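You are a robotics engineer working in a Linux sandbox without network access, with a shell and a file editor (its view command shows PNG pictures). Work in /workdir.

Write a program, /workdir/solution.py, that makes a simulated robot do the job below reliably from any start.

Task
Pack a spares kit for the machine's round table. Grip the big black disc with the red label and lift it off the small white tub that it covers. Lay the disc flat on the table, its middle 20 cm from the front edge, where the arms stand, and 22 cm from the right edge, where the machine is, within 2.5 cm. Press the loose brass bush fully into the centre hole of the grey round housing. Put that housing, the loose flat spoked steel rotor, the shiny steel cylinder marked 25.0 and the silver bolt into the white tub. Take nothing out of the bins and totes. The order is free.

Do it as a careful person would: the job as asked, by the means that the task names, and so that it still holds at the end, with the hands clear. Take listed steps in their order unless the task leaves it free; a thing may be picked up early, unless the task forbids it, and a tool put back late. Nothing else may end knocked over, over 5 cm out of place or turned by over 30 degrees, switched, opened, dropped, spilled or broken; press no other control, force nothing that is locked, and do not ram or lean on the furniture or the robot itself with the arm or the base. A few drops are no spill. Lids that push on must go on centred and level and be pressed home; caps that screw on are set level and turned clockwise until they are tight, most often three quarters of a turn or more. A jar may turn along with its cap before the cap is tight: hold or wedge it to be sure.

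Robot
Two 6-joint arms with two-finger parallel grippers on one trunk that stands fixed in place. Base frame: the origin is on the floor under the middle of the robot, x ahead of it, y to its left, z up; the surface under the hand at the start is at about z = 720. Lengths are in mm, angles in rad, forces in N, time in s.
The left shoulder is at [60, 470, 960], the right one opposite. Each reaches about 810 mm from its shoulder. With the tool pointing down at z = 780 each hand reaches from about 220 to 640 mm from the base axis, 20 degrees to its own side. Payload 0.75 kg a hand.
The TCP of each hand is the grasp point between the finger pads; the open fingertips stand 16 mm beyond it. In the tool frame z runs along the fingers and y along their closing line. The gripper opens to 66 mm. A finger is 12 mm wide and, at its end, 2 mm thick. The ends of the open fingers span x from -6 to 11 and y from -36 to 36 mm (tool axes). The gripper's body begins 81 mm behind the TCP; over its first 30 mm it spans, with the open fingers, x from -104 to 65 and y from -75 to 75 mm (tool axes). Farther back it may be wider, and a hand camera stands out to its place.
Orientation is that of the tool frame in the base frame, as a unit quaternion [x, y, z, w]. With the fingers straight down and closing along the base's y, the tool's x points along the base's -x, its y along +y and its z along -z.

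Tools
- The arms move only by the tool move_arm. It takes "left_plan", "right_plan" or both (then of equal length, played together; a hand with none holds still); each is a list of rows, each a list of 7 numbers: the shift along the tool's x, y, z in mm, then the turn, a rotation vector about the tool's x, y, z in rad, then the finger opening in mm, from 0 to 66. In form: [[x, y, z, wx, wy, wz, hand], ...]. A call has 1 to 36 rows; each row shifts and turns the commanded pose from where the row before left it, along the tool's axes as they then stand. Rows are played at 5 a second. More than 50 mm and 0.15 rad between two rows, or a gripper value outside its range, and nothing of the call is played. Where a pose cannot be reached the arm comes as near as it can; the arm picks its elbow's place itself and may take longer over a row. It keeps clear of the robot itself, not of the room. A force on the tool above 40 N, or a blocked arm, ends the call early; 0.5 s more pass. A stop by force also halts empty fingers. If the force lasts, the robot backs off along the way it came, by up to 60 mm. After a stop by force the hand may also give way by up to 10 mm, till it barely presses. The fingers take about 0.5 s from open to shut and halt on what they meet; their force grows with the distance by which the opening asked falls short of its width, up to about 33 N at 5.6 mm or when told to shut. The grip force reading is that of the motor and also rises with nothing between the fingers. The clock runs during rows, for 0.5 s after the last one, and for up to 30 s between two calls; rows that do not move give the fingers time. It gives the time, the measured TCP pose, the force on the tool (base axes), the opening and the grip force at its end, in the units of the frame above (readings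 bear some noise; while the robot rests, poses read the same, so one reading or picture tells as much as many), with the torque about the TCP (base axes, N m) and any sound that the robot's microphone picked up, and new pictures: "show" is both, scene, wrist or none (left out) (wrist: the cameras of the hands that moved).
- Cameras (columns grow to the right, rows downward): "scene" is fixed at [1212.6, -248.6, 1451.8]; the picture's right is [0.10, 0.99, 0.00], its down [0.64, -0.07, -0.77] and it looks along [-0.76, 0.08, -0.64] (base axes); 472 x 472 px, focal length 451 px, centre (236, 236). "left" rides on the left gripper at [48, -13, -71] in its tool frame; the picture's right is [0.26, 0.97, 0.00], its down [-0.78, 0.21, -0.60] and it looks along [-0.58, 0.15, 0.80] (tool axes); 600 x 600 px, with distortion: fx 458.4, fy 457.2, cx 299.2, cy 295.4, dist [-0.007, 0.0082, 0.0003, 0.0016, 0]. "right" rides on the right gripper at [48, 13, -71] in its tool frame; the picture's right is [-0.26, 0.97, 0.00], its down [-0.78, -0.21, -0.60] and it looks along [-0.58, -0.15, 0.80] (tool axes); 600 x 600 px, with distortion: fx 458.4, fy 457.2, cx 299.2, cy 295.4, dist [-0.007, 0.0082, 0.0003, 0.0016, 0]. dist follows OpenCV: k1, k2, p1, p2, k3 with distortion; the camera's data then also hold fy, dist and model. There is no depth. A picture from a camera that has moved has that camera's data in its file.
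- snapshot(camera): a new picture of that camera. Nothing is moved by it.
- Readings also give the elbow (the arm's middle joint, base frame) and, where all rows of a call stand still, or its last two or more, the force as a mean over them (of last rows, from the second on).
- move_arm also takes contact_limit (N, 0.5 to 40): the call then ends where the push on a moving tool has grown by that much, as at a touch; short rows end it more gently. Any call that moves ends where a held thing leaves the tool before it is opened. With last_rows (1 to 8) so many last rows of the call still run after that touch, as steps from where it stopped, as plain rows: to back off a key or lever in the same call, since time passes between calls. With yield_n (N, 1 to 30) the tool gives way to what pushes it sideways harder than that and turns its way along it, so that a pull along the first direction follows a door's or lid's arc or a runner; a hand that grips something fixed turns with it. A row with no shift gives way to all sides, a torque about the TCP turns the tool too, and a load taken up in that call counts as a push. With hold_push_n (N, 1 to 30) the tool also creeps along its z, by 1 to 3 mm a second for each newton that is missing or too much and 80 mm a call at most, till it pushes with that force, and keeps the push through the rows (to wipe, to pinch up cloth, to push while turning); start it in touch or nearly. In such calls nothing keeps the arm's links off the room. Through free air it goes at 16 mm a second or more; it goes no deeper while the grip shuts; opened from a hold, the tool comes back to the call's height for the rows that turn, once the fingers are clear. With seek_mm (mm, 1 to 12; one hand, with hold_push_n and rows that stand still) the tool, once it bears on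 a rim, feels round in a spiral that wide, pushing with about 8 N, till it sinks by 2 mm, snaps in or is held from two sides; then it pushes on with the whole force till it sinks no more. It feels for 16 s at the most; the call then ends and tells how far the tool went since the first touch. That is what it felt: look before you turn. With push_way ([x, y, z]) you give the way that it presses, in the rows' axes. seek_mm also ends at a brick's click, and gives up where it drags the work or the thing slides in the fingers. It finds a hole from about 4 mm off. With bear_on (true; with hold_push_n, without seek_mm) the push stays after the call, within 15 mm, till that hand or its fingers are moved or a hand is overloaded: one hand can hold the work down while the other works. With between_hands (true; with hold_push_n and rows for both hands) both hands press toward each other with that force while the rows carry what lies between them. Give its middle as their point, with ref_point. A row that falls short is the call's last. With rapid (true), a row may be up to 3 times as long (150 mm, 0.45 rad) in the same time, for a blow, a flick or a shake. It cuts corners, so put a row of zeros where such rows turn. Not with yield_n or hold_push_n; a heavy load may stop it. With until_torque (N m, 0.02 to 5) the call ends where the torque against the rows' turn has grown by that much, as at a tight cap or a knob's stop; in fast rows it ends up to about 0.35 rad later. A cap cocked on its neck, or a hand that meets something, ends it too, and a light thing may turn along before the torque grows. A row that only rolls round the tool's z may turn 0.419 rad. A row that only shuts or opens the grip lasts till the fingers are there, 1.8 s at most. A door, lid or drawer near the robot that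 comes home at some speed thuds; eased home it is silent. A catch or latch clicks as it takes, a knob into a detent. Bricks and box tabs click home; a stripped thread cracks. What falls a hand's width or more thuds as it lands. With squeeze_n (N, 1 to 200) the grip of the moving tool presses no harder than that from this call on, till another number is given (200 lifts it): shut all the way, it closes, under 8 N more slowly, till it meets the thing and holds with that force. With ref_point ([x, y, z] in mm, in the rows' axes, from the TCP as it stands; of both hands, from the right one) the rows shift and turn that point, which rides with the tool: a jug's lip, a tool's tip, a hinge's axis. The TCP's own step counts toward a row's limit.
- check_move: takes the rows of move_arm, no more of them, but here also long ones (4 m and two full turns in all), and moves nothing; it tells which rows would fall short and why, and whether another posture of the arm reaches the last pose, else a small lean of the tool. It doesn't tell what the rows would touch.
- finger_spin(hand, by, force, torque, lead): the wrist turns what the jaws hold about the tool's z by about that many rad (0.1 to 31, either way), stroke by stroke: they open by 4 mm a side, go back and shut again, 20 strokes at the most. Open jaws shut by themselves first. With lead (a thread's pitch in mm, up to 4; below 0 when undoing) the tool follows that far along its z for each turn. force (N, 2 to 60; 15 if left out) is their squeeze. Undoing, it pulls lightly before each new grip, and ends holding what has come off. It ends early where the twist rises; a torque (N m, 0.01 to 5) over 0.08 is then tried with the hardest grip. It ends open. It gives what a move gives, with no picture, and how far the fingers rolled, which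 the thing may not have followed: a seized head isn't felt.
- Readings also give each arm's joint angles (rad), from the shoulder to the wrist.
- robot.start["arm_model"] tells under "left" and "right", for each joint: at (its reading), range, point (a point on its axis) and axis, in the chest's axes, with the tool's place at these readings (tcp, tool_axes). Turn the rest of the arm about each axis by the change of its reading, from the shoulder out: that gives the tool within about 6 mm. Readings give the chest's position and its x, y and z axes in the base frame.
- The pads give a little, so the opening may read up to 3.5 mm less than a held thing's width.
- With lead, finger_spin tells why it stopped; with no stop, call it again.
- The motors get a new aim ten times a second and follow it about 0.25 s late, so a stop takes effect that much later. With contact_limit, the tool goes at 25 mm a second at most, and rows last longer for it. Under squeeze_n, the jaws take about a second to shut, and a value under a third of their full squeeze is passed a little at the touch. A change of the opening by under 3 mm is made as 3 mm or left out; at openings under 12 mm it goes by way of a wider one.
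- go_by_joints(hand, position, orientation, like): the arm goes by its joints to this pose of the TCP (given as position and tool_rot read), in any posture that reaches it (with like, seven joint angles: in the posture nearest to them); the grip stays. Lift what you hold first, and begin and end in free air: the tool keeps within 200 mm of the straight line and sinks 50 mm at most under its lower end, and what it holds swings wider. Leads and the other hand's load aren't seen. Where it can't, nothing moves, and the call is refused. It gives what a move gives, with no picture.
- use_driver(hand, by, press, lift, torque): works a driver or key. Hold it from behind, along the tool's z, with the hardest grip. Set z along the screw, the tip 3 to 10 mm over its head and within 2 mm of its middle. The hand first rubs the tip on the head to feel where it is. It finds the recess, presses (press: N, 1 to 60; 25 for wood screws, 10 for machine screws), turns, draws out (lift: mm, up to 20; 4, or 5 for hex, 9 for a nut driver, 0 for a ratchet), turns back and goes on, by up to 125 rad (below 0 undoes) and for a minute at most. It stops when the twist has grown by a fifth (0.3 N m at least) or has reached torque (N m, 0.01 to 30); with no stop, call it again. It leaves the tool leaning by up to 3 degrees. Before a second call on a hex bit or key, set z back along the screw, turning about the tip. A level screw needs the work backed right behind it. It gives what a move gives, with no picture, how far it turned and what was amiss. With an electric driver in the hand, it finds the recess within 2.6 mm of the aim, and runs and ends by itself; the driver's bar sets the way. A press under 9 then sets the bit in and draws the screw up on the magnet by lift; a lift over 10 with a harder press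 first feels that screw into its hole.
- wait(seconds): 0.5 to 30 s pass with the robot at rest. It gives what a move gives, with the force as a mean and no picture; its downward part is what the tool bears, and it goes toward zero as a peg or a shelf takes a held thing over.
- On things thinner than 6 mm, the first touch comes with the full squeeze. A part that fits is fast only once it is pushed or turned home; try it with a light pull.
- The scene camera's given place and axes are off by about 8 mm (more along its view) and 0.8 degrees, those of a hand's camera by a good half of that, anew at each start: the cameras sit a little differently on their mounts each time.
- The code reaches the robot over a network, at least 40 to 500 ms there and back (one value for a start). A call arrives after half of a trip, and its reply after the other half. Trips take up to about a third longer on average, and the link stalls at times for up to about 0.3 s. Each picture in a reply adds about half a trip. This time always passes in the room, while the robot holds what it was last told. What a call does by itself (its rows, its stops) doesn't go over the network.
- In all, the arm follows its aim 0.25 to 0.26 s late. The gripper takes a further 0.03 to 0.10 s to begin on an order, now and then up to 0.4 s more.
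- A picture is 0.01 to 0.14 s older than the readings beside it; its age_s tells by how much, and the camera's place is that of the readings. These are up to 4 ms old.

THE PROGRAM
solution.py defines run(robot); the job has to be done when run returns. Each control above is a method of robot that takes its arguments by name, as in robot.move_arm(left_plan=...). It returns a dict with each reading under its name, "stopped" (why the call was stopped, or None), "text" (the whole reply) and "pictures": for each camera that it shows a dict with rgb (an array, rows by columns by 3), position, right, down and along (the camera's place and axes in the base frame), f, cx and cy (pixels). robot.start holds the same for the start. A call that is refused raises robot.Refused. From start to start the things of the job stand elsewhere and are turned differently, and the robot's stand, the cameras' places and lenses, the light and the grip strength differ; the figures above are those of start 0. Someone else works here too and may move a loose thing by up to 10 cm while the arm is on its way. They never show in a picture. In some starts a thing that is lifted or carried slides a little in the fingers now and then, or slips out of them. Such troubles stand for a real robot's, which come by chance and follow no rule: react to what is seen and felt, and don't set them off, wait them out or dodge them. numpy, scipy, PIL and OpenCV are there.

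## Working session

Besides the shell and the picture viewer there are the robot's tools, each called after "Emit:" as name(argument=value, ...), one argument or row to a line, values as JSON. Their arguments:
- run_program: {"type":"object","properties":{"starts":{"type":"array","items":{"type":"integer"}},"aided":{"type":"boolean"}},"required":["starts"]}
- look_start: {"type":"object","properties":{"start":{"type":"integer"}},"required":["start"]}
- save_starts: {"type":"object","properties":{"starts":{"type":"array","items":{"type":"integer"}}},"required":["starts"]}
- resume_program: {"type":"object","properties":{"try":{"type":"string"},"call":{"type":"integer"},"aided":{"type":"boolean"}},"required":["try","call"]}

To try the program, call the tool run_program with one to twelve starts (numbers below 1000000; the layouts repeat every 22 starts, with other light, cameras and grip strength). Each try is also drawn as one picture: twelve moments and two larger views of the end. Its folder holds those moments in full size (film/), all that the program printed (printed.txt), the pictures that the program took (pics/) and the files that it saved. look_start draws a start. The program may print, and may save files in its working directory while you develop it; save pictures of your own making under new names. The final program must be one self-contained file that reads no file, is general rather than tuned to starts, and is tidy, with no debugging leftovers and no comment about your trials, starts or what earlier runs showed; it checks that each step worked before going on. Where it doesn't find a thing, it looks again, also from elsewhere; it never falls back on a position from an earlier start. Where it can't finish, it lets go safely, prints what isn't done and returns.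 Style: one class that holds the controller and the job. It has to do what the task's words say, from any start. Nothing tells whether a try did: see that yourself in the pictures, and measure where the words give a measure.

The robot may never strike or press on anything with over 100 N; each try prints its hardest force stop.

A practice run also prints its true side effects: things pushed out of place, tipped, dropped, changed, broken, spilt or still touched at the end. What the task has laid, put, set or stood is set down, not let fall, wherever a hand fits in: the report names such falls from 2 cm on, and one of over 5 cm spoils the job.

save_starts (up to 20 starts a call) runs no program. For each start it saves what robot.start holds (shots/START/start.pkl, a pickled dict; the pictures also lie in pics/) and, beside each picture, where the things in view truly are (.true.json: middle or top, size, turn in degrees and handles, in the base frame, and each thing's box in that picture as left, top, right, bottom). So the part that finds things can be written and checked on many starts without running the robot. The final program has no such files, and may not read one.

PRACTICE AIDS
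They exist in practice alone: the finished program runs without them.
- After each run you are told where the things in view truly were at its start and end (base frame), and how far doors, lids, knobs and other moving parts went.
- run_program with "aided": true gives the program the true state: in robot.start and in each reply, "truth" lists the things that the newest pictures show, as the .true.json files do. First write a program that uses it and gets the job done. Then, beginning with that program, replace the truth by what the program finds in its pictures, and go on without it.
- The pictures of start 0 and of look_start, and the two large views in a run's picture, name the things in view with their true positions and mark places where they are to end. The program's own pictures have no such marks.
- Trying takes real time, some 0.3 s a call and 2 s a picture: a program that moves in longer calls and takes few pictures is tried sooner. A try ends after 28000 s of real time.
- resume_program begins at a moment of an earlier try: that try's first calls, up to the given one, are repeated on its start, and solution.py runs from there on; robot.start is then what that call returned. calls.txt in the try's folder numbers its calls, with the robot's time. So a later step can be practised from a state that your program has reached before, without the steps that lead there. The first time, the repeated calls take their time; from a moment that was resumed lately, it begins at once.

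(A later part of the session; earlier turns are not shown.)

View /workdir/tmp/m_scene1.png

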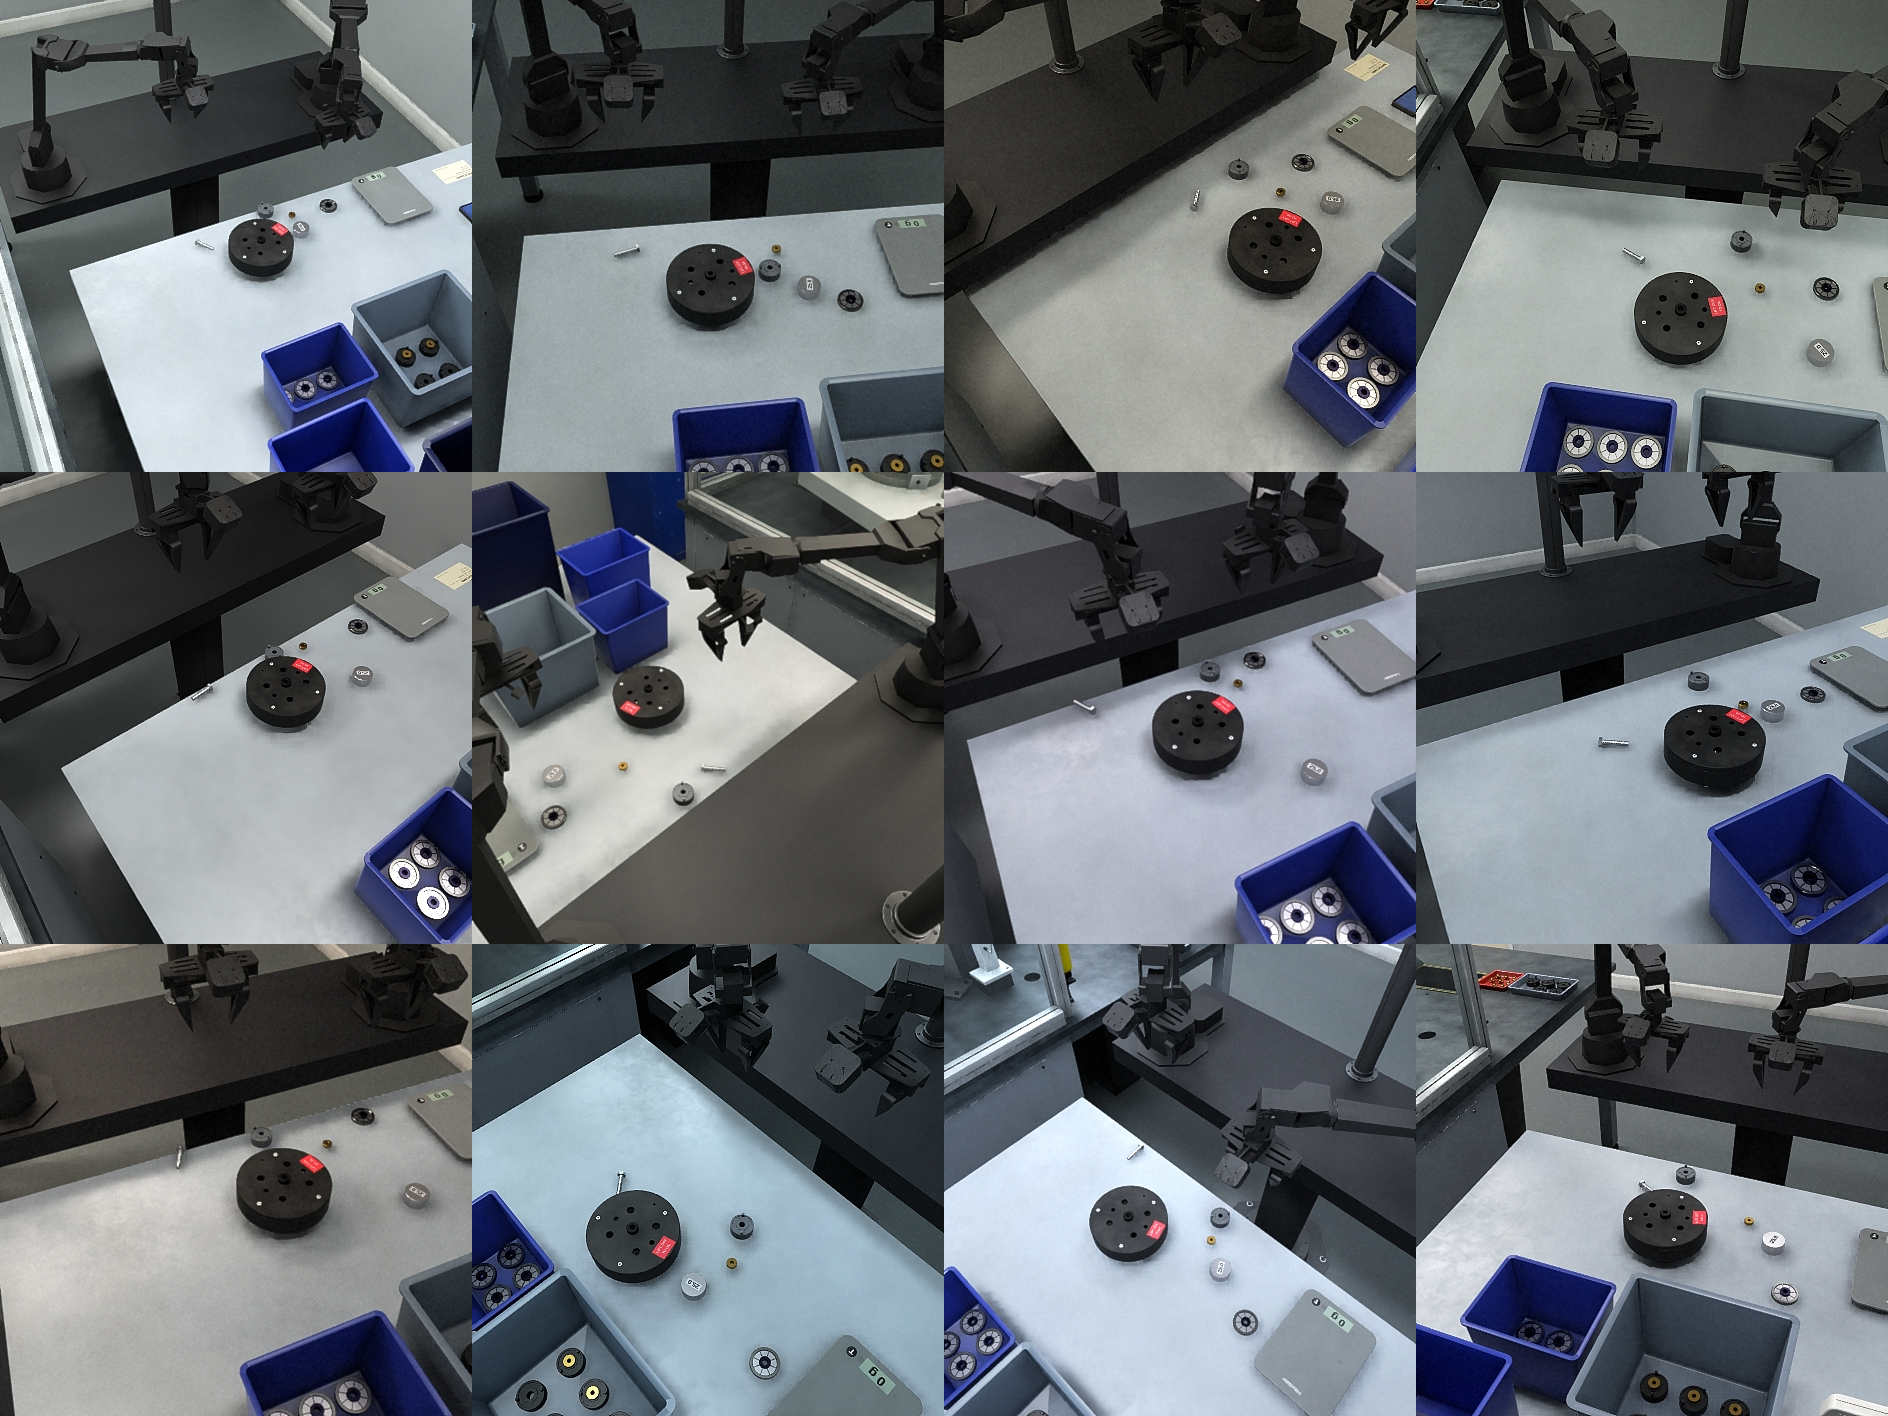

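Emit:
look_start(
  start=2,
)

```text
t: 0.0
left_position: [315.7, 161.3, 1084.8]
left_tool_rot: [0.001, 1.0, 0.005, -0.004]
left_contact_force: [0.3, 0.5, -0.2]
left_wrist_torque: [-0.01, 0.01, 0.01]
left_finger_gap: 66.0
left_gripper_force: 0.1
left_joint angles: [0.88, 0.157, 0.0, 1.288, 0.0, 1.709, 0.878]
left_elbow: [127.0, 389.0, 1247.0]
right_position: [347.0, -67.7, 964.5]
right_tool_rot: [-0.002, 1.0, -0.005, -0.003]
right_contact_force: [-0.4, 0.3, 0.1]
right_wrist_torque: [0.01, -0.02, 0.0]
right_finger_gap: 66.0
right_gripper_force: 0.0
right_joint angles: [0.951, 0.51, 0.0, 1.157, 0.0, 1.489, 0.948]
right_elbow: [175.1, -309.2, 1193.2]
chest position: [-0.0, 0.1, 960.1]
chest axes: [[1.0, 0.0, 0.0], [0.0, 1.0, 0.0], [0.0, 0.0, 1.0]]
pictures: runs/003_start2/pics/000_scene.png, runs/003_start2/pics/000_right.png, runs/003_start2/pics/000_left.png
```

```bash
cd /workdir; python3 - <<'E'
from PIL import Image
for cam in ['left','right']:
    W=Image.new('RGB',(600*3,600*2))
    for i in range(6):
        W.paste(Image.open(f'/workdir/shots/{i+1}/pics/000_{cam}.png'),(600*(i%3),600*(i//3)))
    W.save(f'/workdir/tmp/m_{cam}.png')
E
grep -h -o '"name": "stores table"[^}]*' shots/*/pics/*.true.json | sort | uniq -c; ls; ls pics
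```

```text
     18 "name": "stores table", "top": [320.0, -50.0, 720.0], "size": [800.0, 360.0], "yaw": -90.0
      6 "name": "stores table", "top": [370.0, -100.0, 720.0], "size": [800.0, 360.0], "yaw": -90.0
      9 "name": "stores table", "top": [420.0, -100.0, 720.0], "size": [800.0, 360.0], "yaw": -90.0
      9 "name": "stores table", "top": [420.0, -150.0, 720.0], "size": [800.0, 360.0], "yaw": -90.0
      3 "name": "stores table", "top": [420.0, -50.0, 720.0], "size": [800.0, 360.0], "yaw": -90.0
     12 "name": "stores table", "top": [470.0, -100.0, 720.0], "size": [800.0, 360.0], "yaw": -90.0
      3 "name": "stores table", "top": [520.0, -100.0, 720.0], "size": [800.0, 360.0], "yaw": -90.0
      6 "name": "stores table", "top": [520.0, -150.0, 720.0], "size": [800.0, 360.0], "yaw": -90.0
pics
runs
shots
start0
tmp
```

View /workdir/tmp/m_left.png

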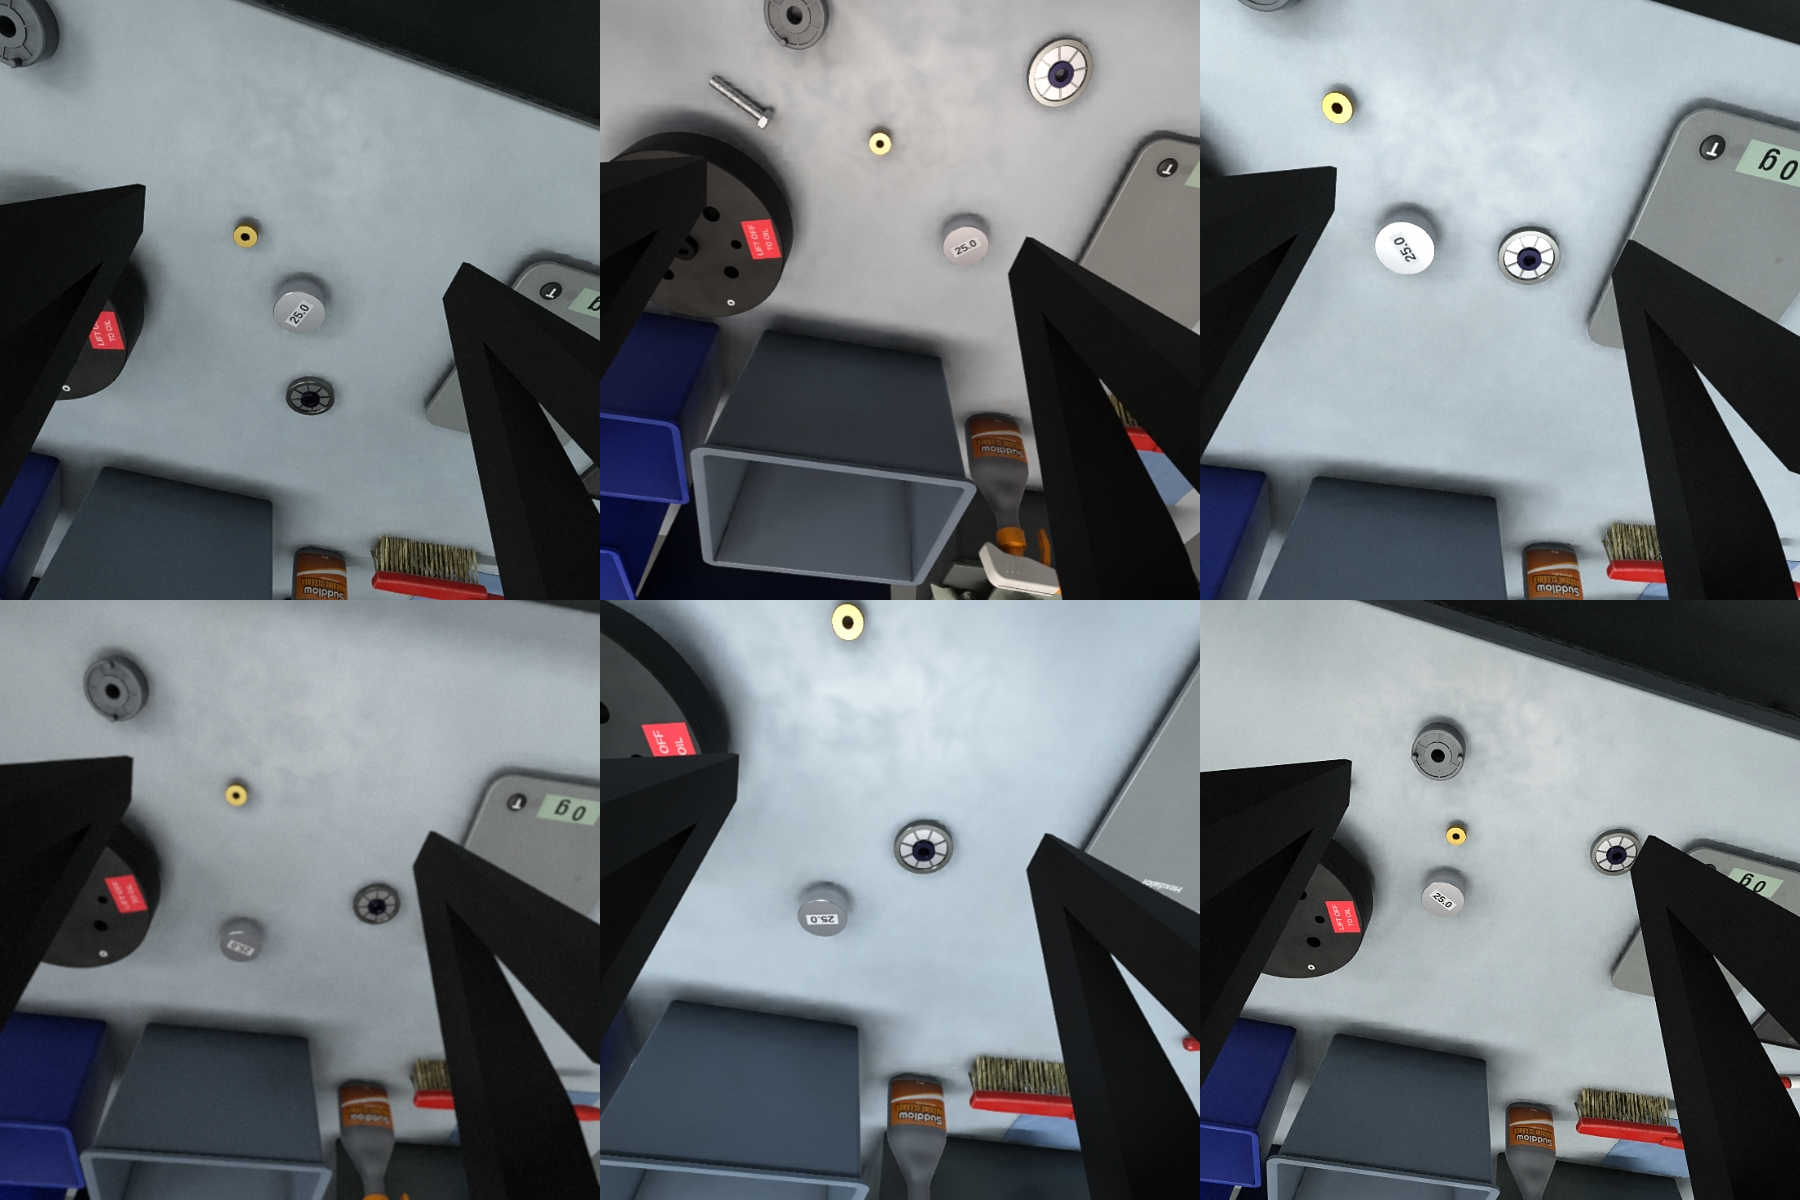

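View /workdir/tmp/m_right.png

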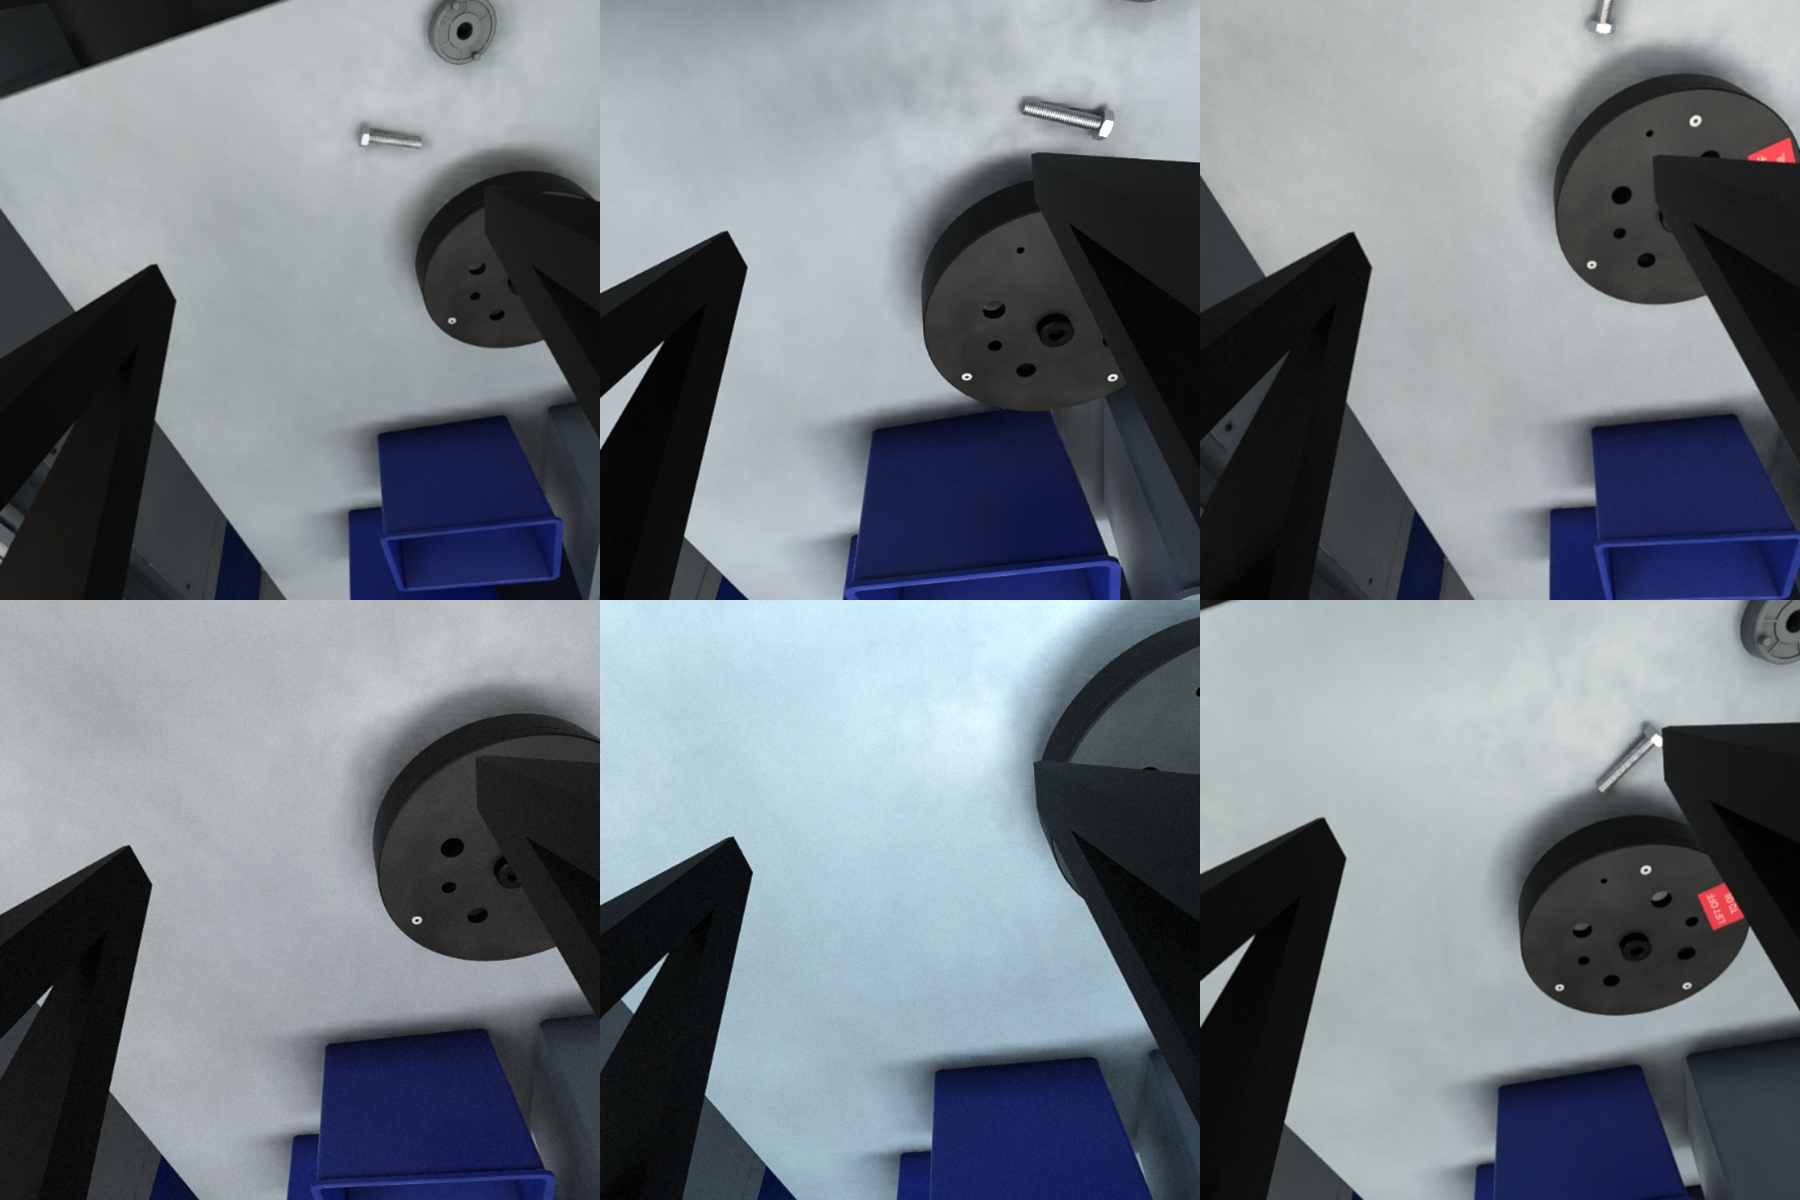

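View /workdir/runs/003_start2/pics/000_right.png

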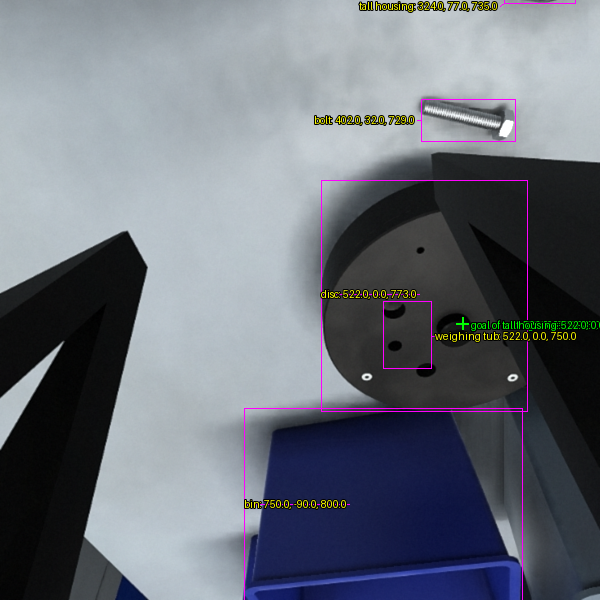

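```bash
cd /workdir; ls -R runs; for s in $(seq 0 21); do echo -n "$s "; grep -h -o '"name": "stores table"[^}]*' shots/$s/pics/*.true.json | head -1; echo; done | grep -v '^$'; cat shots/2/pics/000_scene.true.json
```

```text
runs:
003_start2

runs/003_start2:
pics

runs/003_start2/pics:
000_left.json
000_left.png
000_right.json
000_right.png
000_scene.json
000_scene.png
0 
1 "name": "stores table", "top": [520.0, -150.0, 720.0], "size": [800.0, 360.0], "yaw": -90.0
2 "name": "stores table", "top": [320.0, -50.0, 720.0], "size": [800.0, 360.0], "yaw": -90.0
3 
4 "name": "stores table", "top": [420.0, -150.0, 720.0], "size": [800.0, 360.0], "yaw": -90.0
5 "name": "stores table", "top": [470.0, -100.0, 720.0], "size": [800.0, 360.0], "yaw": -90.0
6 "name": "stores table", "top": [470.0, -100.0, 720.0], "size": [800.0, 360.0], "yaw": -90.0
7 
8 
9 
10 "name": "stores table", "top": [420.0, -100.0, 720.0], "size": [800.0, 360.0], "yaw": -90.0
11 
12 
13 
14 "name": "stores table", "top": [320.0, -50.0, 720.0], "size": [800.0, 360.0], "yaw": -90.0
15 "name": "stores table", "top": [370.0, -100.0, 720.0], "size": [800.0, 360.0], "yaw": -90.0
16 "name": "stores table", "top": [520.0, -100.0, 720.0], "size": [800.0, 360.0], "yaw": -90.0
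17 "name": "stores table", "top": [320.0, -50.0, 720.0], "size": [800.0, 360.0], "yaw": -90.0
18 
19 "name": "stores table", "top": [420.0, -50.0, 720.0], "size": [800.0, 360.0], "yaw": -90.0
20 "name": "stores table", "top": [420.0, -100.0, 720.0], "size": [800.0, 360.0], "yaw": -90.0
21 "name": "stores table", "top": [420.0, -150.0, 720.0], "size": [800.0, 360.0], "yaw": -90.0
{"time_s": 0.0, "things": [{"name": "disc", "centre": [522.0, 0.0, 773.0], "size": [180.0, 180.0, 56.0], "yaw": -90.0, "tilt": 0, "foot_top_z": [745.0, 801.0], "handles": [[522.0, 0.0, 796.0]], "box": [107, 261, 208, 357]}, {"name": "stores table", "top": [320.0, -50.0, 720.0], "size": [800.0, 360.0], "yaw": -90.0}, {"name": "tall housing", "centre": [324.0, 77.0, 735.0], "size": [48.0, 48.0, 30.0], "yaw": -18.0, "tilt": 0, "foot_top_z": [720.0, 750.0], "box": [250, 267, 274, 293]}, {"name": "rotor", "centre": [323.0, 299.0, 726.0], "size": [54.0, 54.0, 12.0], "yaw": 15.0, "tilt": 0, "foot_top_z": [720.0, 732.0], "box": [335, 340, 365, 369]}, {"name": "weighing tub", "centre": [522.0, 0.0, 750.0], "size": [110.0, 110.0, 60.0], "yaw": -90.0, "tilt": 0, "foot_top_z": [720.0, 780.0], "box": [130, 280, 185, 327]}, {"name": "setting master", "centre": [495.0, 266.0, 732.0], "size": [48.0, 48.0, 25.0], "yaw": 134.0, "tilt": 0, "foot_top_z": [720.0, 745.0], "box": [259, 389, 288, 422]}, {"name": "bolt", "centre": [402.0, 32.0, 729.0], "size": [58.0, 20.0, 17.0], "yaw": -117.0, "tilt": 0, "foot_top_z": [720.0, 737.0], "box": [212, 278, 227, 305]}, {"name": "brass bush", "centre": [412.0, 160.0, 726.0], "size": [21.0, 21.0, 13.0], "yaw": -90.0, "tilt": 0, "foot_top_z": [720.0, 733.0], "box": [256, 329, 267, 341]}, {"name": "rotor", "centre": [718.0, -90.0, 730.0], "size": [54.0, 54.0, 12.0], "yaw": -65.0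, "tilt": 0, "foot_top_z": [724.0, 736.0], "box": [29, 339, 59, 364]}, {"name": "parts scale tare button", "centre": [376.0, 425.0, 739.0], "handles": [[376.0, 425.0, 741.0]], "moves": "slides", "axis": [0.0, 0.0, -1.0], "now": -0.0, "shut_open": [0.0, 2.0], "box": [388, 416, 399, 428]}, {"name": "bin", "centre": [750.0, -90.0, 800.0], "size": [200.0, 150.0, 160.0], "yaw": -90.0, "tilt": 0, "foot_top_z": [720.0, 880.0], "box": [0, 258, 79, 398]}, {"name": "rotor", "centre": [718.0, -150.0, 730.0], "size": [54.0, 54.0, 12.0], "yaw": -40.0, "tilt": 0, "foot_top_z": [724.0, 736.0], "box": [12, 318, 43, 346]}]}
```

```bash
cd /workdir; cat > tmp/err.py <<'E'
import json,pickle,numpy as np
def proj(p,X):
    R=np.array([p['right'],p['down'],p['along']]); c=(np.array(X)-p['position'])@R.T
    return np.array([p['cx']+p['f']*c[0]/c[2],p['cy']+p.get('fy',p['f'])*c[1]/c[2]])
for s in range(0,16):
    st=pickle.load(open(f'shots/{s}/start.pkl','rb'))
    for c in ['scene','left','right']:
        p=st['pictures'][c]; out=[]
        for t in json.load(open(f'shots/{s}/pics/000_{c}.true.json'))['things']:
            if 'box' in t and t['name'] in('brass bush','rotor','setting master','tall housing','bolt'):
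                b=t['box']; u=np.array([b[0]+b[2],b[1]+b[3]])/2
                out.append(f"{t['name'][-5:]} {np.round(u-proj(p,t['centre']),1)}")
        print(s,c,p['f'],p['cx'],p['cy'],' '.join(out))
E
python3 tmp/err.py
python3 - <<'E'
from PIL import Image
a=Image.open('/workdir/shots/0/pics/000_left.png').crop((50,10,250,210)).resize((800,800),Image.BICUBIC)
b=Image.open('/workdir/shots/2/pics/000_scene.png').crop((90,240,290,440)).resize((800,800),Image.BICUBIC)
W=Image.new('RGB',(1600,800));W.paste(a,(0,0));W.paste(b,(800,0));W.save('/workdir/tmp/a.png')
E
```

```text
0 scene 450.8 236.0 236.0 using [7.8 1.2] rotor [10.   1.5] aster [9.2 0.8] bolt [6.8 2.2]  bush [ 8.2 -0.2]
0 left 458.4 299.2 295.4 using [-25.1  19.9] rotor [-32.6  23.5] aster [-33.2  20.8]  bush [-30.2  20.2]
0 right 458.4 299.2 295.4 bolt [-9.1  2.6]
1 scene 451.0 236.0 236.0 using [-0.6 -0.5] rotor [-0.9 -3.3] aster [-0.7 -3.4] bolt [-0.7 -0.6]  bush [-0.9 -3.9]
1 left 458.4 299.2 295.4 using [52.3 14.8] rotor [ 3.6 17.3] aster [10.  18.9]  bush [14.6 17.6]
1 right 458.4 299.2 295.4 using [22.7 -5.5] bolt [19.2 -3.9]
2 scene 503.7 236.0 236.0 using [1.1 6.2] rotor [0.9 7. ] aster [1.  6.6] bolt [2.  6.4]  bush [0.8 5.1] rotor [-1.8  3.5] rotor [-1.1  4.9]
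2 left 458.4 299.2 295.4 using [10.3  4.5] rotor [ 16.4 -16.7] aster [18.6 -7.8] bolt [14.9  2.2]  bush [13.3 -3.8]
2 right 458.4 299.2 295.4 using [-28.2  58.6] bolt [-10.3   9.4]
3 scene 534.7 236.0 236.0 using [ 0.6 -4.3] rotor [ 0.5 -6.5] aster [ 0.9 -6.6] bolt [ 0.3 -4.3]  bush [ 0.7 -7.4]
3 left 458.4 299.2 295.4 using [-3.2 67.5] rotor [-11.    8.4] aster [-10.9  12.9]  bush [-13.  20.]
3 right 458.4 299.2 295.4 bolt [19.5 15.8]
4 scene 512.4 236.0 236.0 using [11.7  2.8] rotor [14.2  5.3] aster [11.9  4.5] bolt [11.2  1.1]  bush [12.4  2. ]
4 left 458.4 299.2 295.4 using [ 9.8 22.7] rotor [21.6 -6. ] aster [25.8  5.4]  bush [12.2  8.6]
4 right 458.4 299.2 295.4 
5 scene 467.5 236.0 236.0 using [-3.   1.3] rotor [-4.3  0.3] aster [-3.7 -0.5] bolt [-2.8  0.4]  bush [-3.3 -1.1]
5 left 458.4 299.2 295.4 rotor [  9.1 -20.2] aster [  9.7 -18.5]  bush [  8.5 -20.9]
5 right 458.4 299.2 295.4 
6 scene 530.3 236.0 236.0 using [-1.9  0.9] rotor [-1.8 -1. ] aster [-0.8  0.4] bolt [-0.5  2.6]  bush [-1.2 -0.5]
6 left 458.4 299.2 295.4 using [8.8 2.4] rotor [3.6 5.8] aster [4.4 1.9]  bush [5.6 4.7]
6 right 458.4 299.2 295.4 using [-33.7   4.5] bolt [-12.9  -5. ]
7 scene 493.4 236.0 236.0 using [-2.   4.9] rotor [-2.5  1.8] aster [0.9 1.4] bolt [-2.5  6.6]  bush [-1.4  0.8]
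7 left 458.4 299.2 295.4 rotor [  5.1 -18.5] aster [ -5.1 -15.8]  bush [  0.4 -20.9]
7 right 458.4 299.2 295.4 using [ 1.2 13. ] bolt [ 4.7 16.6]  bush [4.1 4.7]
8 scene 501.9 236.0 236.0 using [ 3.3 -8. ] rotor [ 4.4 -7.4] aster [ 3.9 -7.4] bolt [ 2.4 -7.6]  bush [ 4.2 -9. ]
8 left 458.4 299.2 295.4 using [17.6  7.5] rotor [7.4 7.4] aster [3.5 4.1]  bush [11.1  7.2]
8 right 458.4 299.2 295.4 aster [-66.   -9.5]
9 scene 446.1 236.0 236.0 using [-1.9  5.5] rotor [-1.8  5. ] aster [-1.5  4.5] bolt [4.9 0.4]  bush [-1.7  3.4]
9 left 458.4 299.2 295.4 using [-19.6  30.6] rotor [-24.7  -3. ] aster [-24.8  -2.6]  bush [-25.6  -4.1]
9 right 458.4 299.2 295.4 
10 scene 548.6 236.0 236.0 using [-3.7 -3.6] rotor [-4.7 -2.4] aster [-4.2 -3.8] bolt [-5.4 -2.3]  bush [-4.4 -4.7]
10 left 458.4 299.2 295.4 using [ 4.2 -3.4] rotor [10.7 -8.4] aster [ 8.6 -3.4]  bush [ 6.8 -3.3]
10 right 458.4 299.2 295.4 using [4.8 4.4] bolt [4.5 8. ]
11 scene 534.7 236.0 236.0 using [ 1.9 -3.5] rotor [ 2.4 -1.6] aster [ 2.6 -3. ] bolt [ 1.5 -5.8]  bush [ 2.4 -3.7]
11 left 458.4 299.2 295.4 using [29.5 21. ] rotor [16.9 26.4] aster [12.2 21.9] bolt [43.9 18.9]  bush [22.5 22.8]
11 right 458.4 299.2 295.4 using [ 31.2 -35.6] bolt [ 14.7 -43.5]  bush [ 28.9 -47.5]
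12 scene 648.4 236.0 236.0 using [-6.6  2.8] rotor [-7.   3.2] aster [-6.7  2.3] bolt [-6.9  1. ]  bush [-6.5  1.8]
12 left 458.4 299.2 295.4 rotor [-10.1  39.7] aster [-3.9 23.1]  bush [ 4.3 46.1]
12 right 458.4 299.2 295.4 using [ 9.9 10. ] bolt [22.2  9.1]
13 scene 648.4 236.0 236.0 using [4.1 1.5] rotor [5.2 1.2] aster [4.8 0.2] bolt [3.4 0.1]  bush [ 4.4 -0.6]
13 left 458.4 299.2 295.4 using [18.6  5.5] rotor [-4.4 -7.6] aster [-6.7 -3.1]  bush [-12.    0.2]
13 right 458.4 299.2 295.4 bolt [ 25.6 -14.8]
14 scene 485.4 236.0 236.0 using [-5.  -7.2] rotor [-4.7 -6.1] aster [-4.5 -6.6] bolt [-6.2 -5.5]  bush [-4.2 -7.7]
14 left 458.4 299.2 295.4 aster [  6.  -11.1]
14 right 458.4 299.2 295.4 
15 scene 480.5 236.0 236.0 using [ 0.3 -7.4] rotor [ 0.7 -8.6] aster [ 1.4 -9.5] bolt [ 1.8 -5.1]  bush [ 1.3 -9.3]
15 left 458.4 299.2 295.4 rotor [-9.7 19.6] aster [-4.3 13.8]  bush [-0.9 21.5]
15 right 458.4 299.2 295.4 bolt [-7.  -8.3]
```

View /workdir/tmp/a.png

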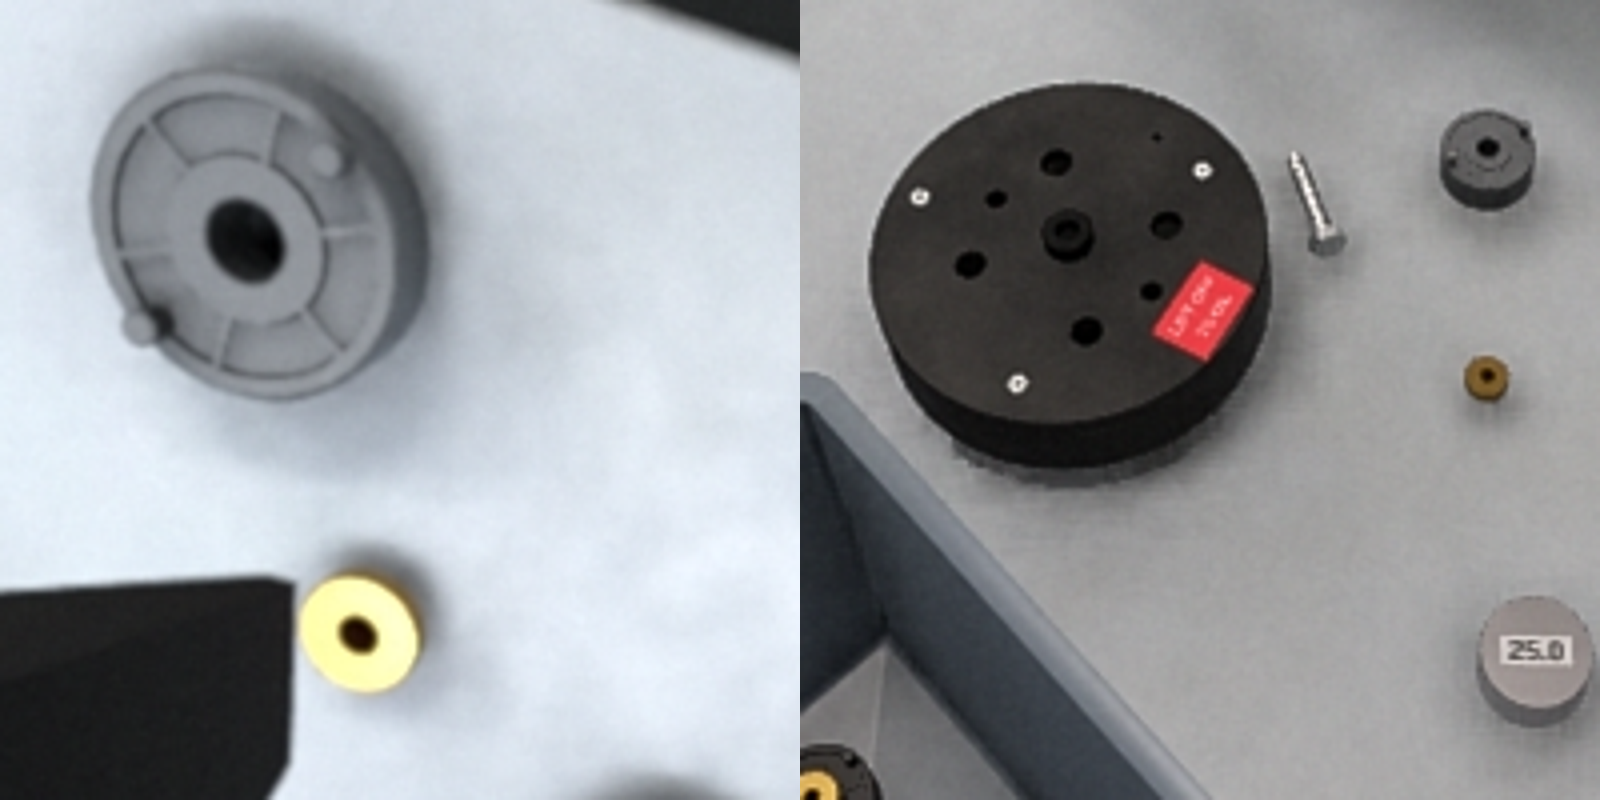

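```bash
cd /workdir; cat > solution.py <<'E'
import numpy as np, pickle, os, time
from scipy.spatial.transform import Rotation as Rot
DOWN=np.diag([-1.,1,-1])
def run(robot):
    log=[]
    print(os.getcwd(), os.listdir('.'), os.path.exists('/workdir/tmp'))
    st=robot.start
    def keep(tag,r):
        log.append((tag,r)); 
    keep('start',st)
    cmd={h:[np.array(st[h+'_position']),Rot.from_quat(st[h+'_tool_rot']).as_matrix()] for h in('left','right')}
    def go(h,p,R,g=66,show=None,step=30,hold=2,**kw):
        p0,R0=cmd[h]; p=np.array(p,float)
        rv=Rot.from_matrix(R0.T@R).as_rotvec()
        n=int(max(1,np.ceil(np.linalg.norm(p-p0)/step),np.ceil(np.linalg.norm(rv)/0.12)))
        rows=[];Rc=R0
        for i in range(n):
            rows.append([*(Rc.T@(p-p0)/n),*(rv/n),g]); Rc=Rc@Rot.from_rotvec(rv/n).as_matrix()
        rows+=[[0,0,0,0,0,0,g]]*hold
        if show: kw['show']=show
        r=robot.move_arm(**{h+'_plan':[[float(x) for x in q] for q in rows]},**kw)
        cmd[h]=[p,R]
        Rm=Rot.from_quat(r[h+'_tool_rot']).as_matrix()
        print(h,'t',r['t'],'cmd',p,'err',np.round(np.array(r[h+'_position'])-p,1),np.round(np.degrees(Rot.from_matrix(Rm@R.T).as_rotvec()),2),'F',r[h+'_contact_force'],r['stopped'])
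        r['cmd']=(p,R); keep(h,r)
        return r
    def ori(yaw,pitch=0,roll=0):
        return Rot.from_euler('ZYX',[yaw,pitch,roll],degrees=True).as_matrix()@DOWN
    h='left'
    for i in range(3): r=go(h,*cmd[h])
    print(r['text'])
    for p,R in [([400,60,980],ori(0)),([480,60,980],ori(0)),([480,0,980],ori(0)),([400,0,980],ori(0)),([400,60,900],ori(0)),([440,60,900],ori(0,15)),([440,60,900],ori(-40)),([440,60,900],ori(40)),([440,60,900],ori(0)),
       ([400,60,850],ori(0)),([420,40,850],ori(0)),([420,20,820],ori(0)),([430,10,790],ori(0)),([400,40,850],ori(0)),([400,60,980],ori(0))]:
        r=go(h,p,R,show='wrist')
    print(r['text'])
    r=go(h,[400,60,980],ori(0),g=20,show='wrist')
    r=go(h,[400,60,980],ori(0),g=0,show='both')
    print(r['text'])
    pickle.dump(log,open('log.pkl','wb'))
E
```

```text
(no output)
```

Emit:
run_program(
  starts=[0],
  aided=true,
)

```text
start 0: the program ran to its end; ended at 34 s after 20 calls; force stops 0; side effects: none; picture: runs/004_start0/film.png
truly, at the start (base frame, mm): disc middle [540.0, -162.0, 773.0], turned -90.0 degrees; tall housing middle [369.0, -25.0, 735.0], turned -38.0 degrees; rotor middle [528.0, 176.0, 726.0], turned -58.0 degrees; weighing tub middle [540.0, -162.0, 750.0], turned -90.0 degrees; setting master middle [475.0, 62.0, 732.0], turned -155.0 degrees; bolt middle [365.0, -327.0, 729.0], turned 2.0 degrees; brass bush middle [430.0, -2.0, 726.0], turned -90.0 degrees; parts scale tare button middle [394.0, 263.0, 739.0], slid to -0.0 (shut 0.0, open 2.0); parts scale middle [480.0, 318.0, 729.0], turned -90.0 degrees
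truly, at the end (base frame, mm): disc middle [540.0, -162.0, 773.0], turned -90.0 degrees; tall housing middle [369.0, -25.0, 735.0], turned -38.0 degrees; rotor middle [528.0, 176.0, 726.0], turned -58.0 degrees; weighing tub middle [540.0, -162.0, 750.0], turned -90.0 degrees; setting master middle [475.0, 62.0, 732.0], turned -155.0 degrees; bolt middle [365.0, -327.0, 729.0], turned 2.0 degrees; parts scale tare button middle [394.0, 263.0, 739.0], slid to -0.0 (shut 0.0, open 2.0); brass bush middle [430.0, -2.0, 726.0], turned -90.0 degrees; parts scale middle [480.0, 318.0, 729.0], turned -90.0 degrees
truly, parts that move: parts scale tare button slides from 0 (shut) to 2 (open) mm: -0 at the start, -0 to -0 on the way, -0 at the end
32.2  61.9 -11.2] [0.92 1.03 0.  ] F [13.0, -16.1, -3.7] None
left t 23.7 cmd [420.  40. 850.] err [-32.5  60.9   3.2] [-0.46 -0.23  0.  ] F [-14.2, 15.8, -1.8] None
left t 25.2 cmd [420.  20. 820.] err [-32.7  63.4   3.5] [0.   0.23 0.  ] F [-12.7, 15.8, 3.2] None
left t 26.7 cmd [430.  10. 790.] err [-33.   62.6   3.2] [0.   0.23 0.  ] F [-11.7, 15.7, 3.3] None
left t 28.4 cmd [400.  40. 850.] err [-29.6  60.4 -10. ] [0.46 0.57 0.  ] F [13.1, -14.7, -5.5] None
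left t 30.5 cmd [400.  60. 980.] err [-33.4  61.3 -13.1] [1.15 1.26 0.11] F [-3.7, 2.0, -9.0] None
t: 30.5
left_position: [366.6, 121.3, 966.9]
left_tool_rot: [-0.001, 1.0, 0.01, -0.011]
left_contact_force: [-3.7, 2.0, -9.0]
left_mean force: [-2.19, 1.73, -9.4]
left_wrist_torque: [-0.29, -0.32, 0.05]
left_finger_gap: 65.9
left_gripper_force: 0.2
left_joint angles: [0.848, 0.407, 0.0, 1.314, 0.005, 1.449, 0.848]
left_elbow: [174.8, 340.0, 1212.1]
right_position: [360.2, -262.5, 994.1]
right_tool_rot: [-0.001, 1.0, -0.005, -0.003]
right_contact_force: [-0.3, -0.6, -0.8]
right_mean force: [0.0, -0.09, 0.06]
right_wrist_torque: [0.02, 0.05, -0.01]
right_finger_gap: 65.9
right_gripper_force: 0.1
right_joint angles: [0.607, 0.049, 0.0, 1.733, -0.005, 1.372, 0.606]
right_elbow: [121.0, -427.8, 1257.1]
left joints allow a turn about the tool's z of: [3.84, -2.094]
chest position: [0.1, -0.1, 960.2]
chest axes: [[1.0, 0.0, 0.0], [0.0, 1.0, 0.0], [0.0, 0.0, 1.0]]
left t 32.0 cmd [400.  60. 980.] err [-32.9  61.6 -11.7] [1.03 1.15 0.11] F [-2.9, 2.2, -8.3] None
left t 33.4 cmd [400.  60. 980.] err [-32.7  61.3 -10.9] [1.03 1.15 0.11] F [2.1, -3.5, -5.3] None
t: 33.4
left_position: [367.3, 121.3, 969.1]
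left_tool_rot: [-0.001, 1.0, 0.009, -0.01]
left_contact_force: [2.1, -3.5, -5.3]
left_mean force: [1.39, -2.34, -6.18]
left_wrist_torque: [-0.1, -0.17, 0.01]
left_finger_gap: 0.0
left_gripper_force: 25.7
left_joint angles: [0.846, 0.407, 0.0, 1.311, 0.005, 1.452, 0.846]
left_elbow: [174.8, 340.0, 1212.1]
right_position: [360.2, -262.5, 994.1]
right_tool_rot: [-0.001, 1.0, -0.005, -0.003]
right_contact_force: [-0.2, -0.6, -0.7]
right_mean force: [0.01, 0.03, 0.11]
right_wrist_torque: [0.03, 0.04, 0.0]
right_finger_gap: 65.9
right_gripper_force: 0.1
right_joint angles: [0.607, 0.049, 0.0, 1.733, -0.005, 1.372, 0.606]
right_elbow: [121.0, -427.8, 1257.1]
left joints allow a turn about the tool's z of: [3.84, -2.094]
chest position: [0.1, -0.1, 960.2]
chest axes: [[1.0, 0.0, 0.0], [0.0, 1.0, 0.0], [0.0, 0.0, 1.0]]
```

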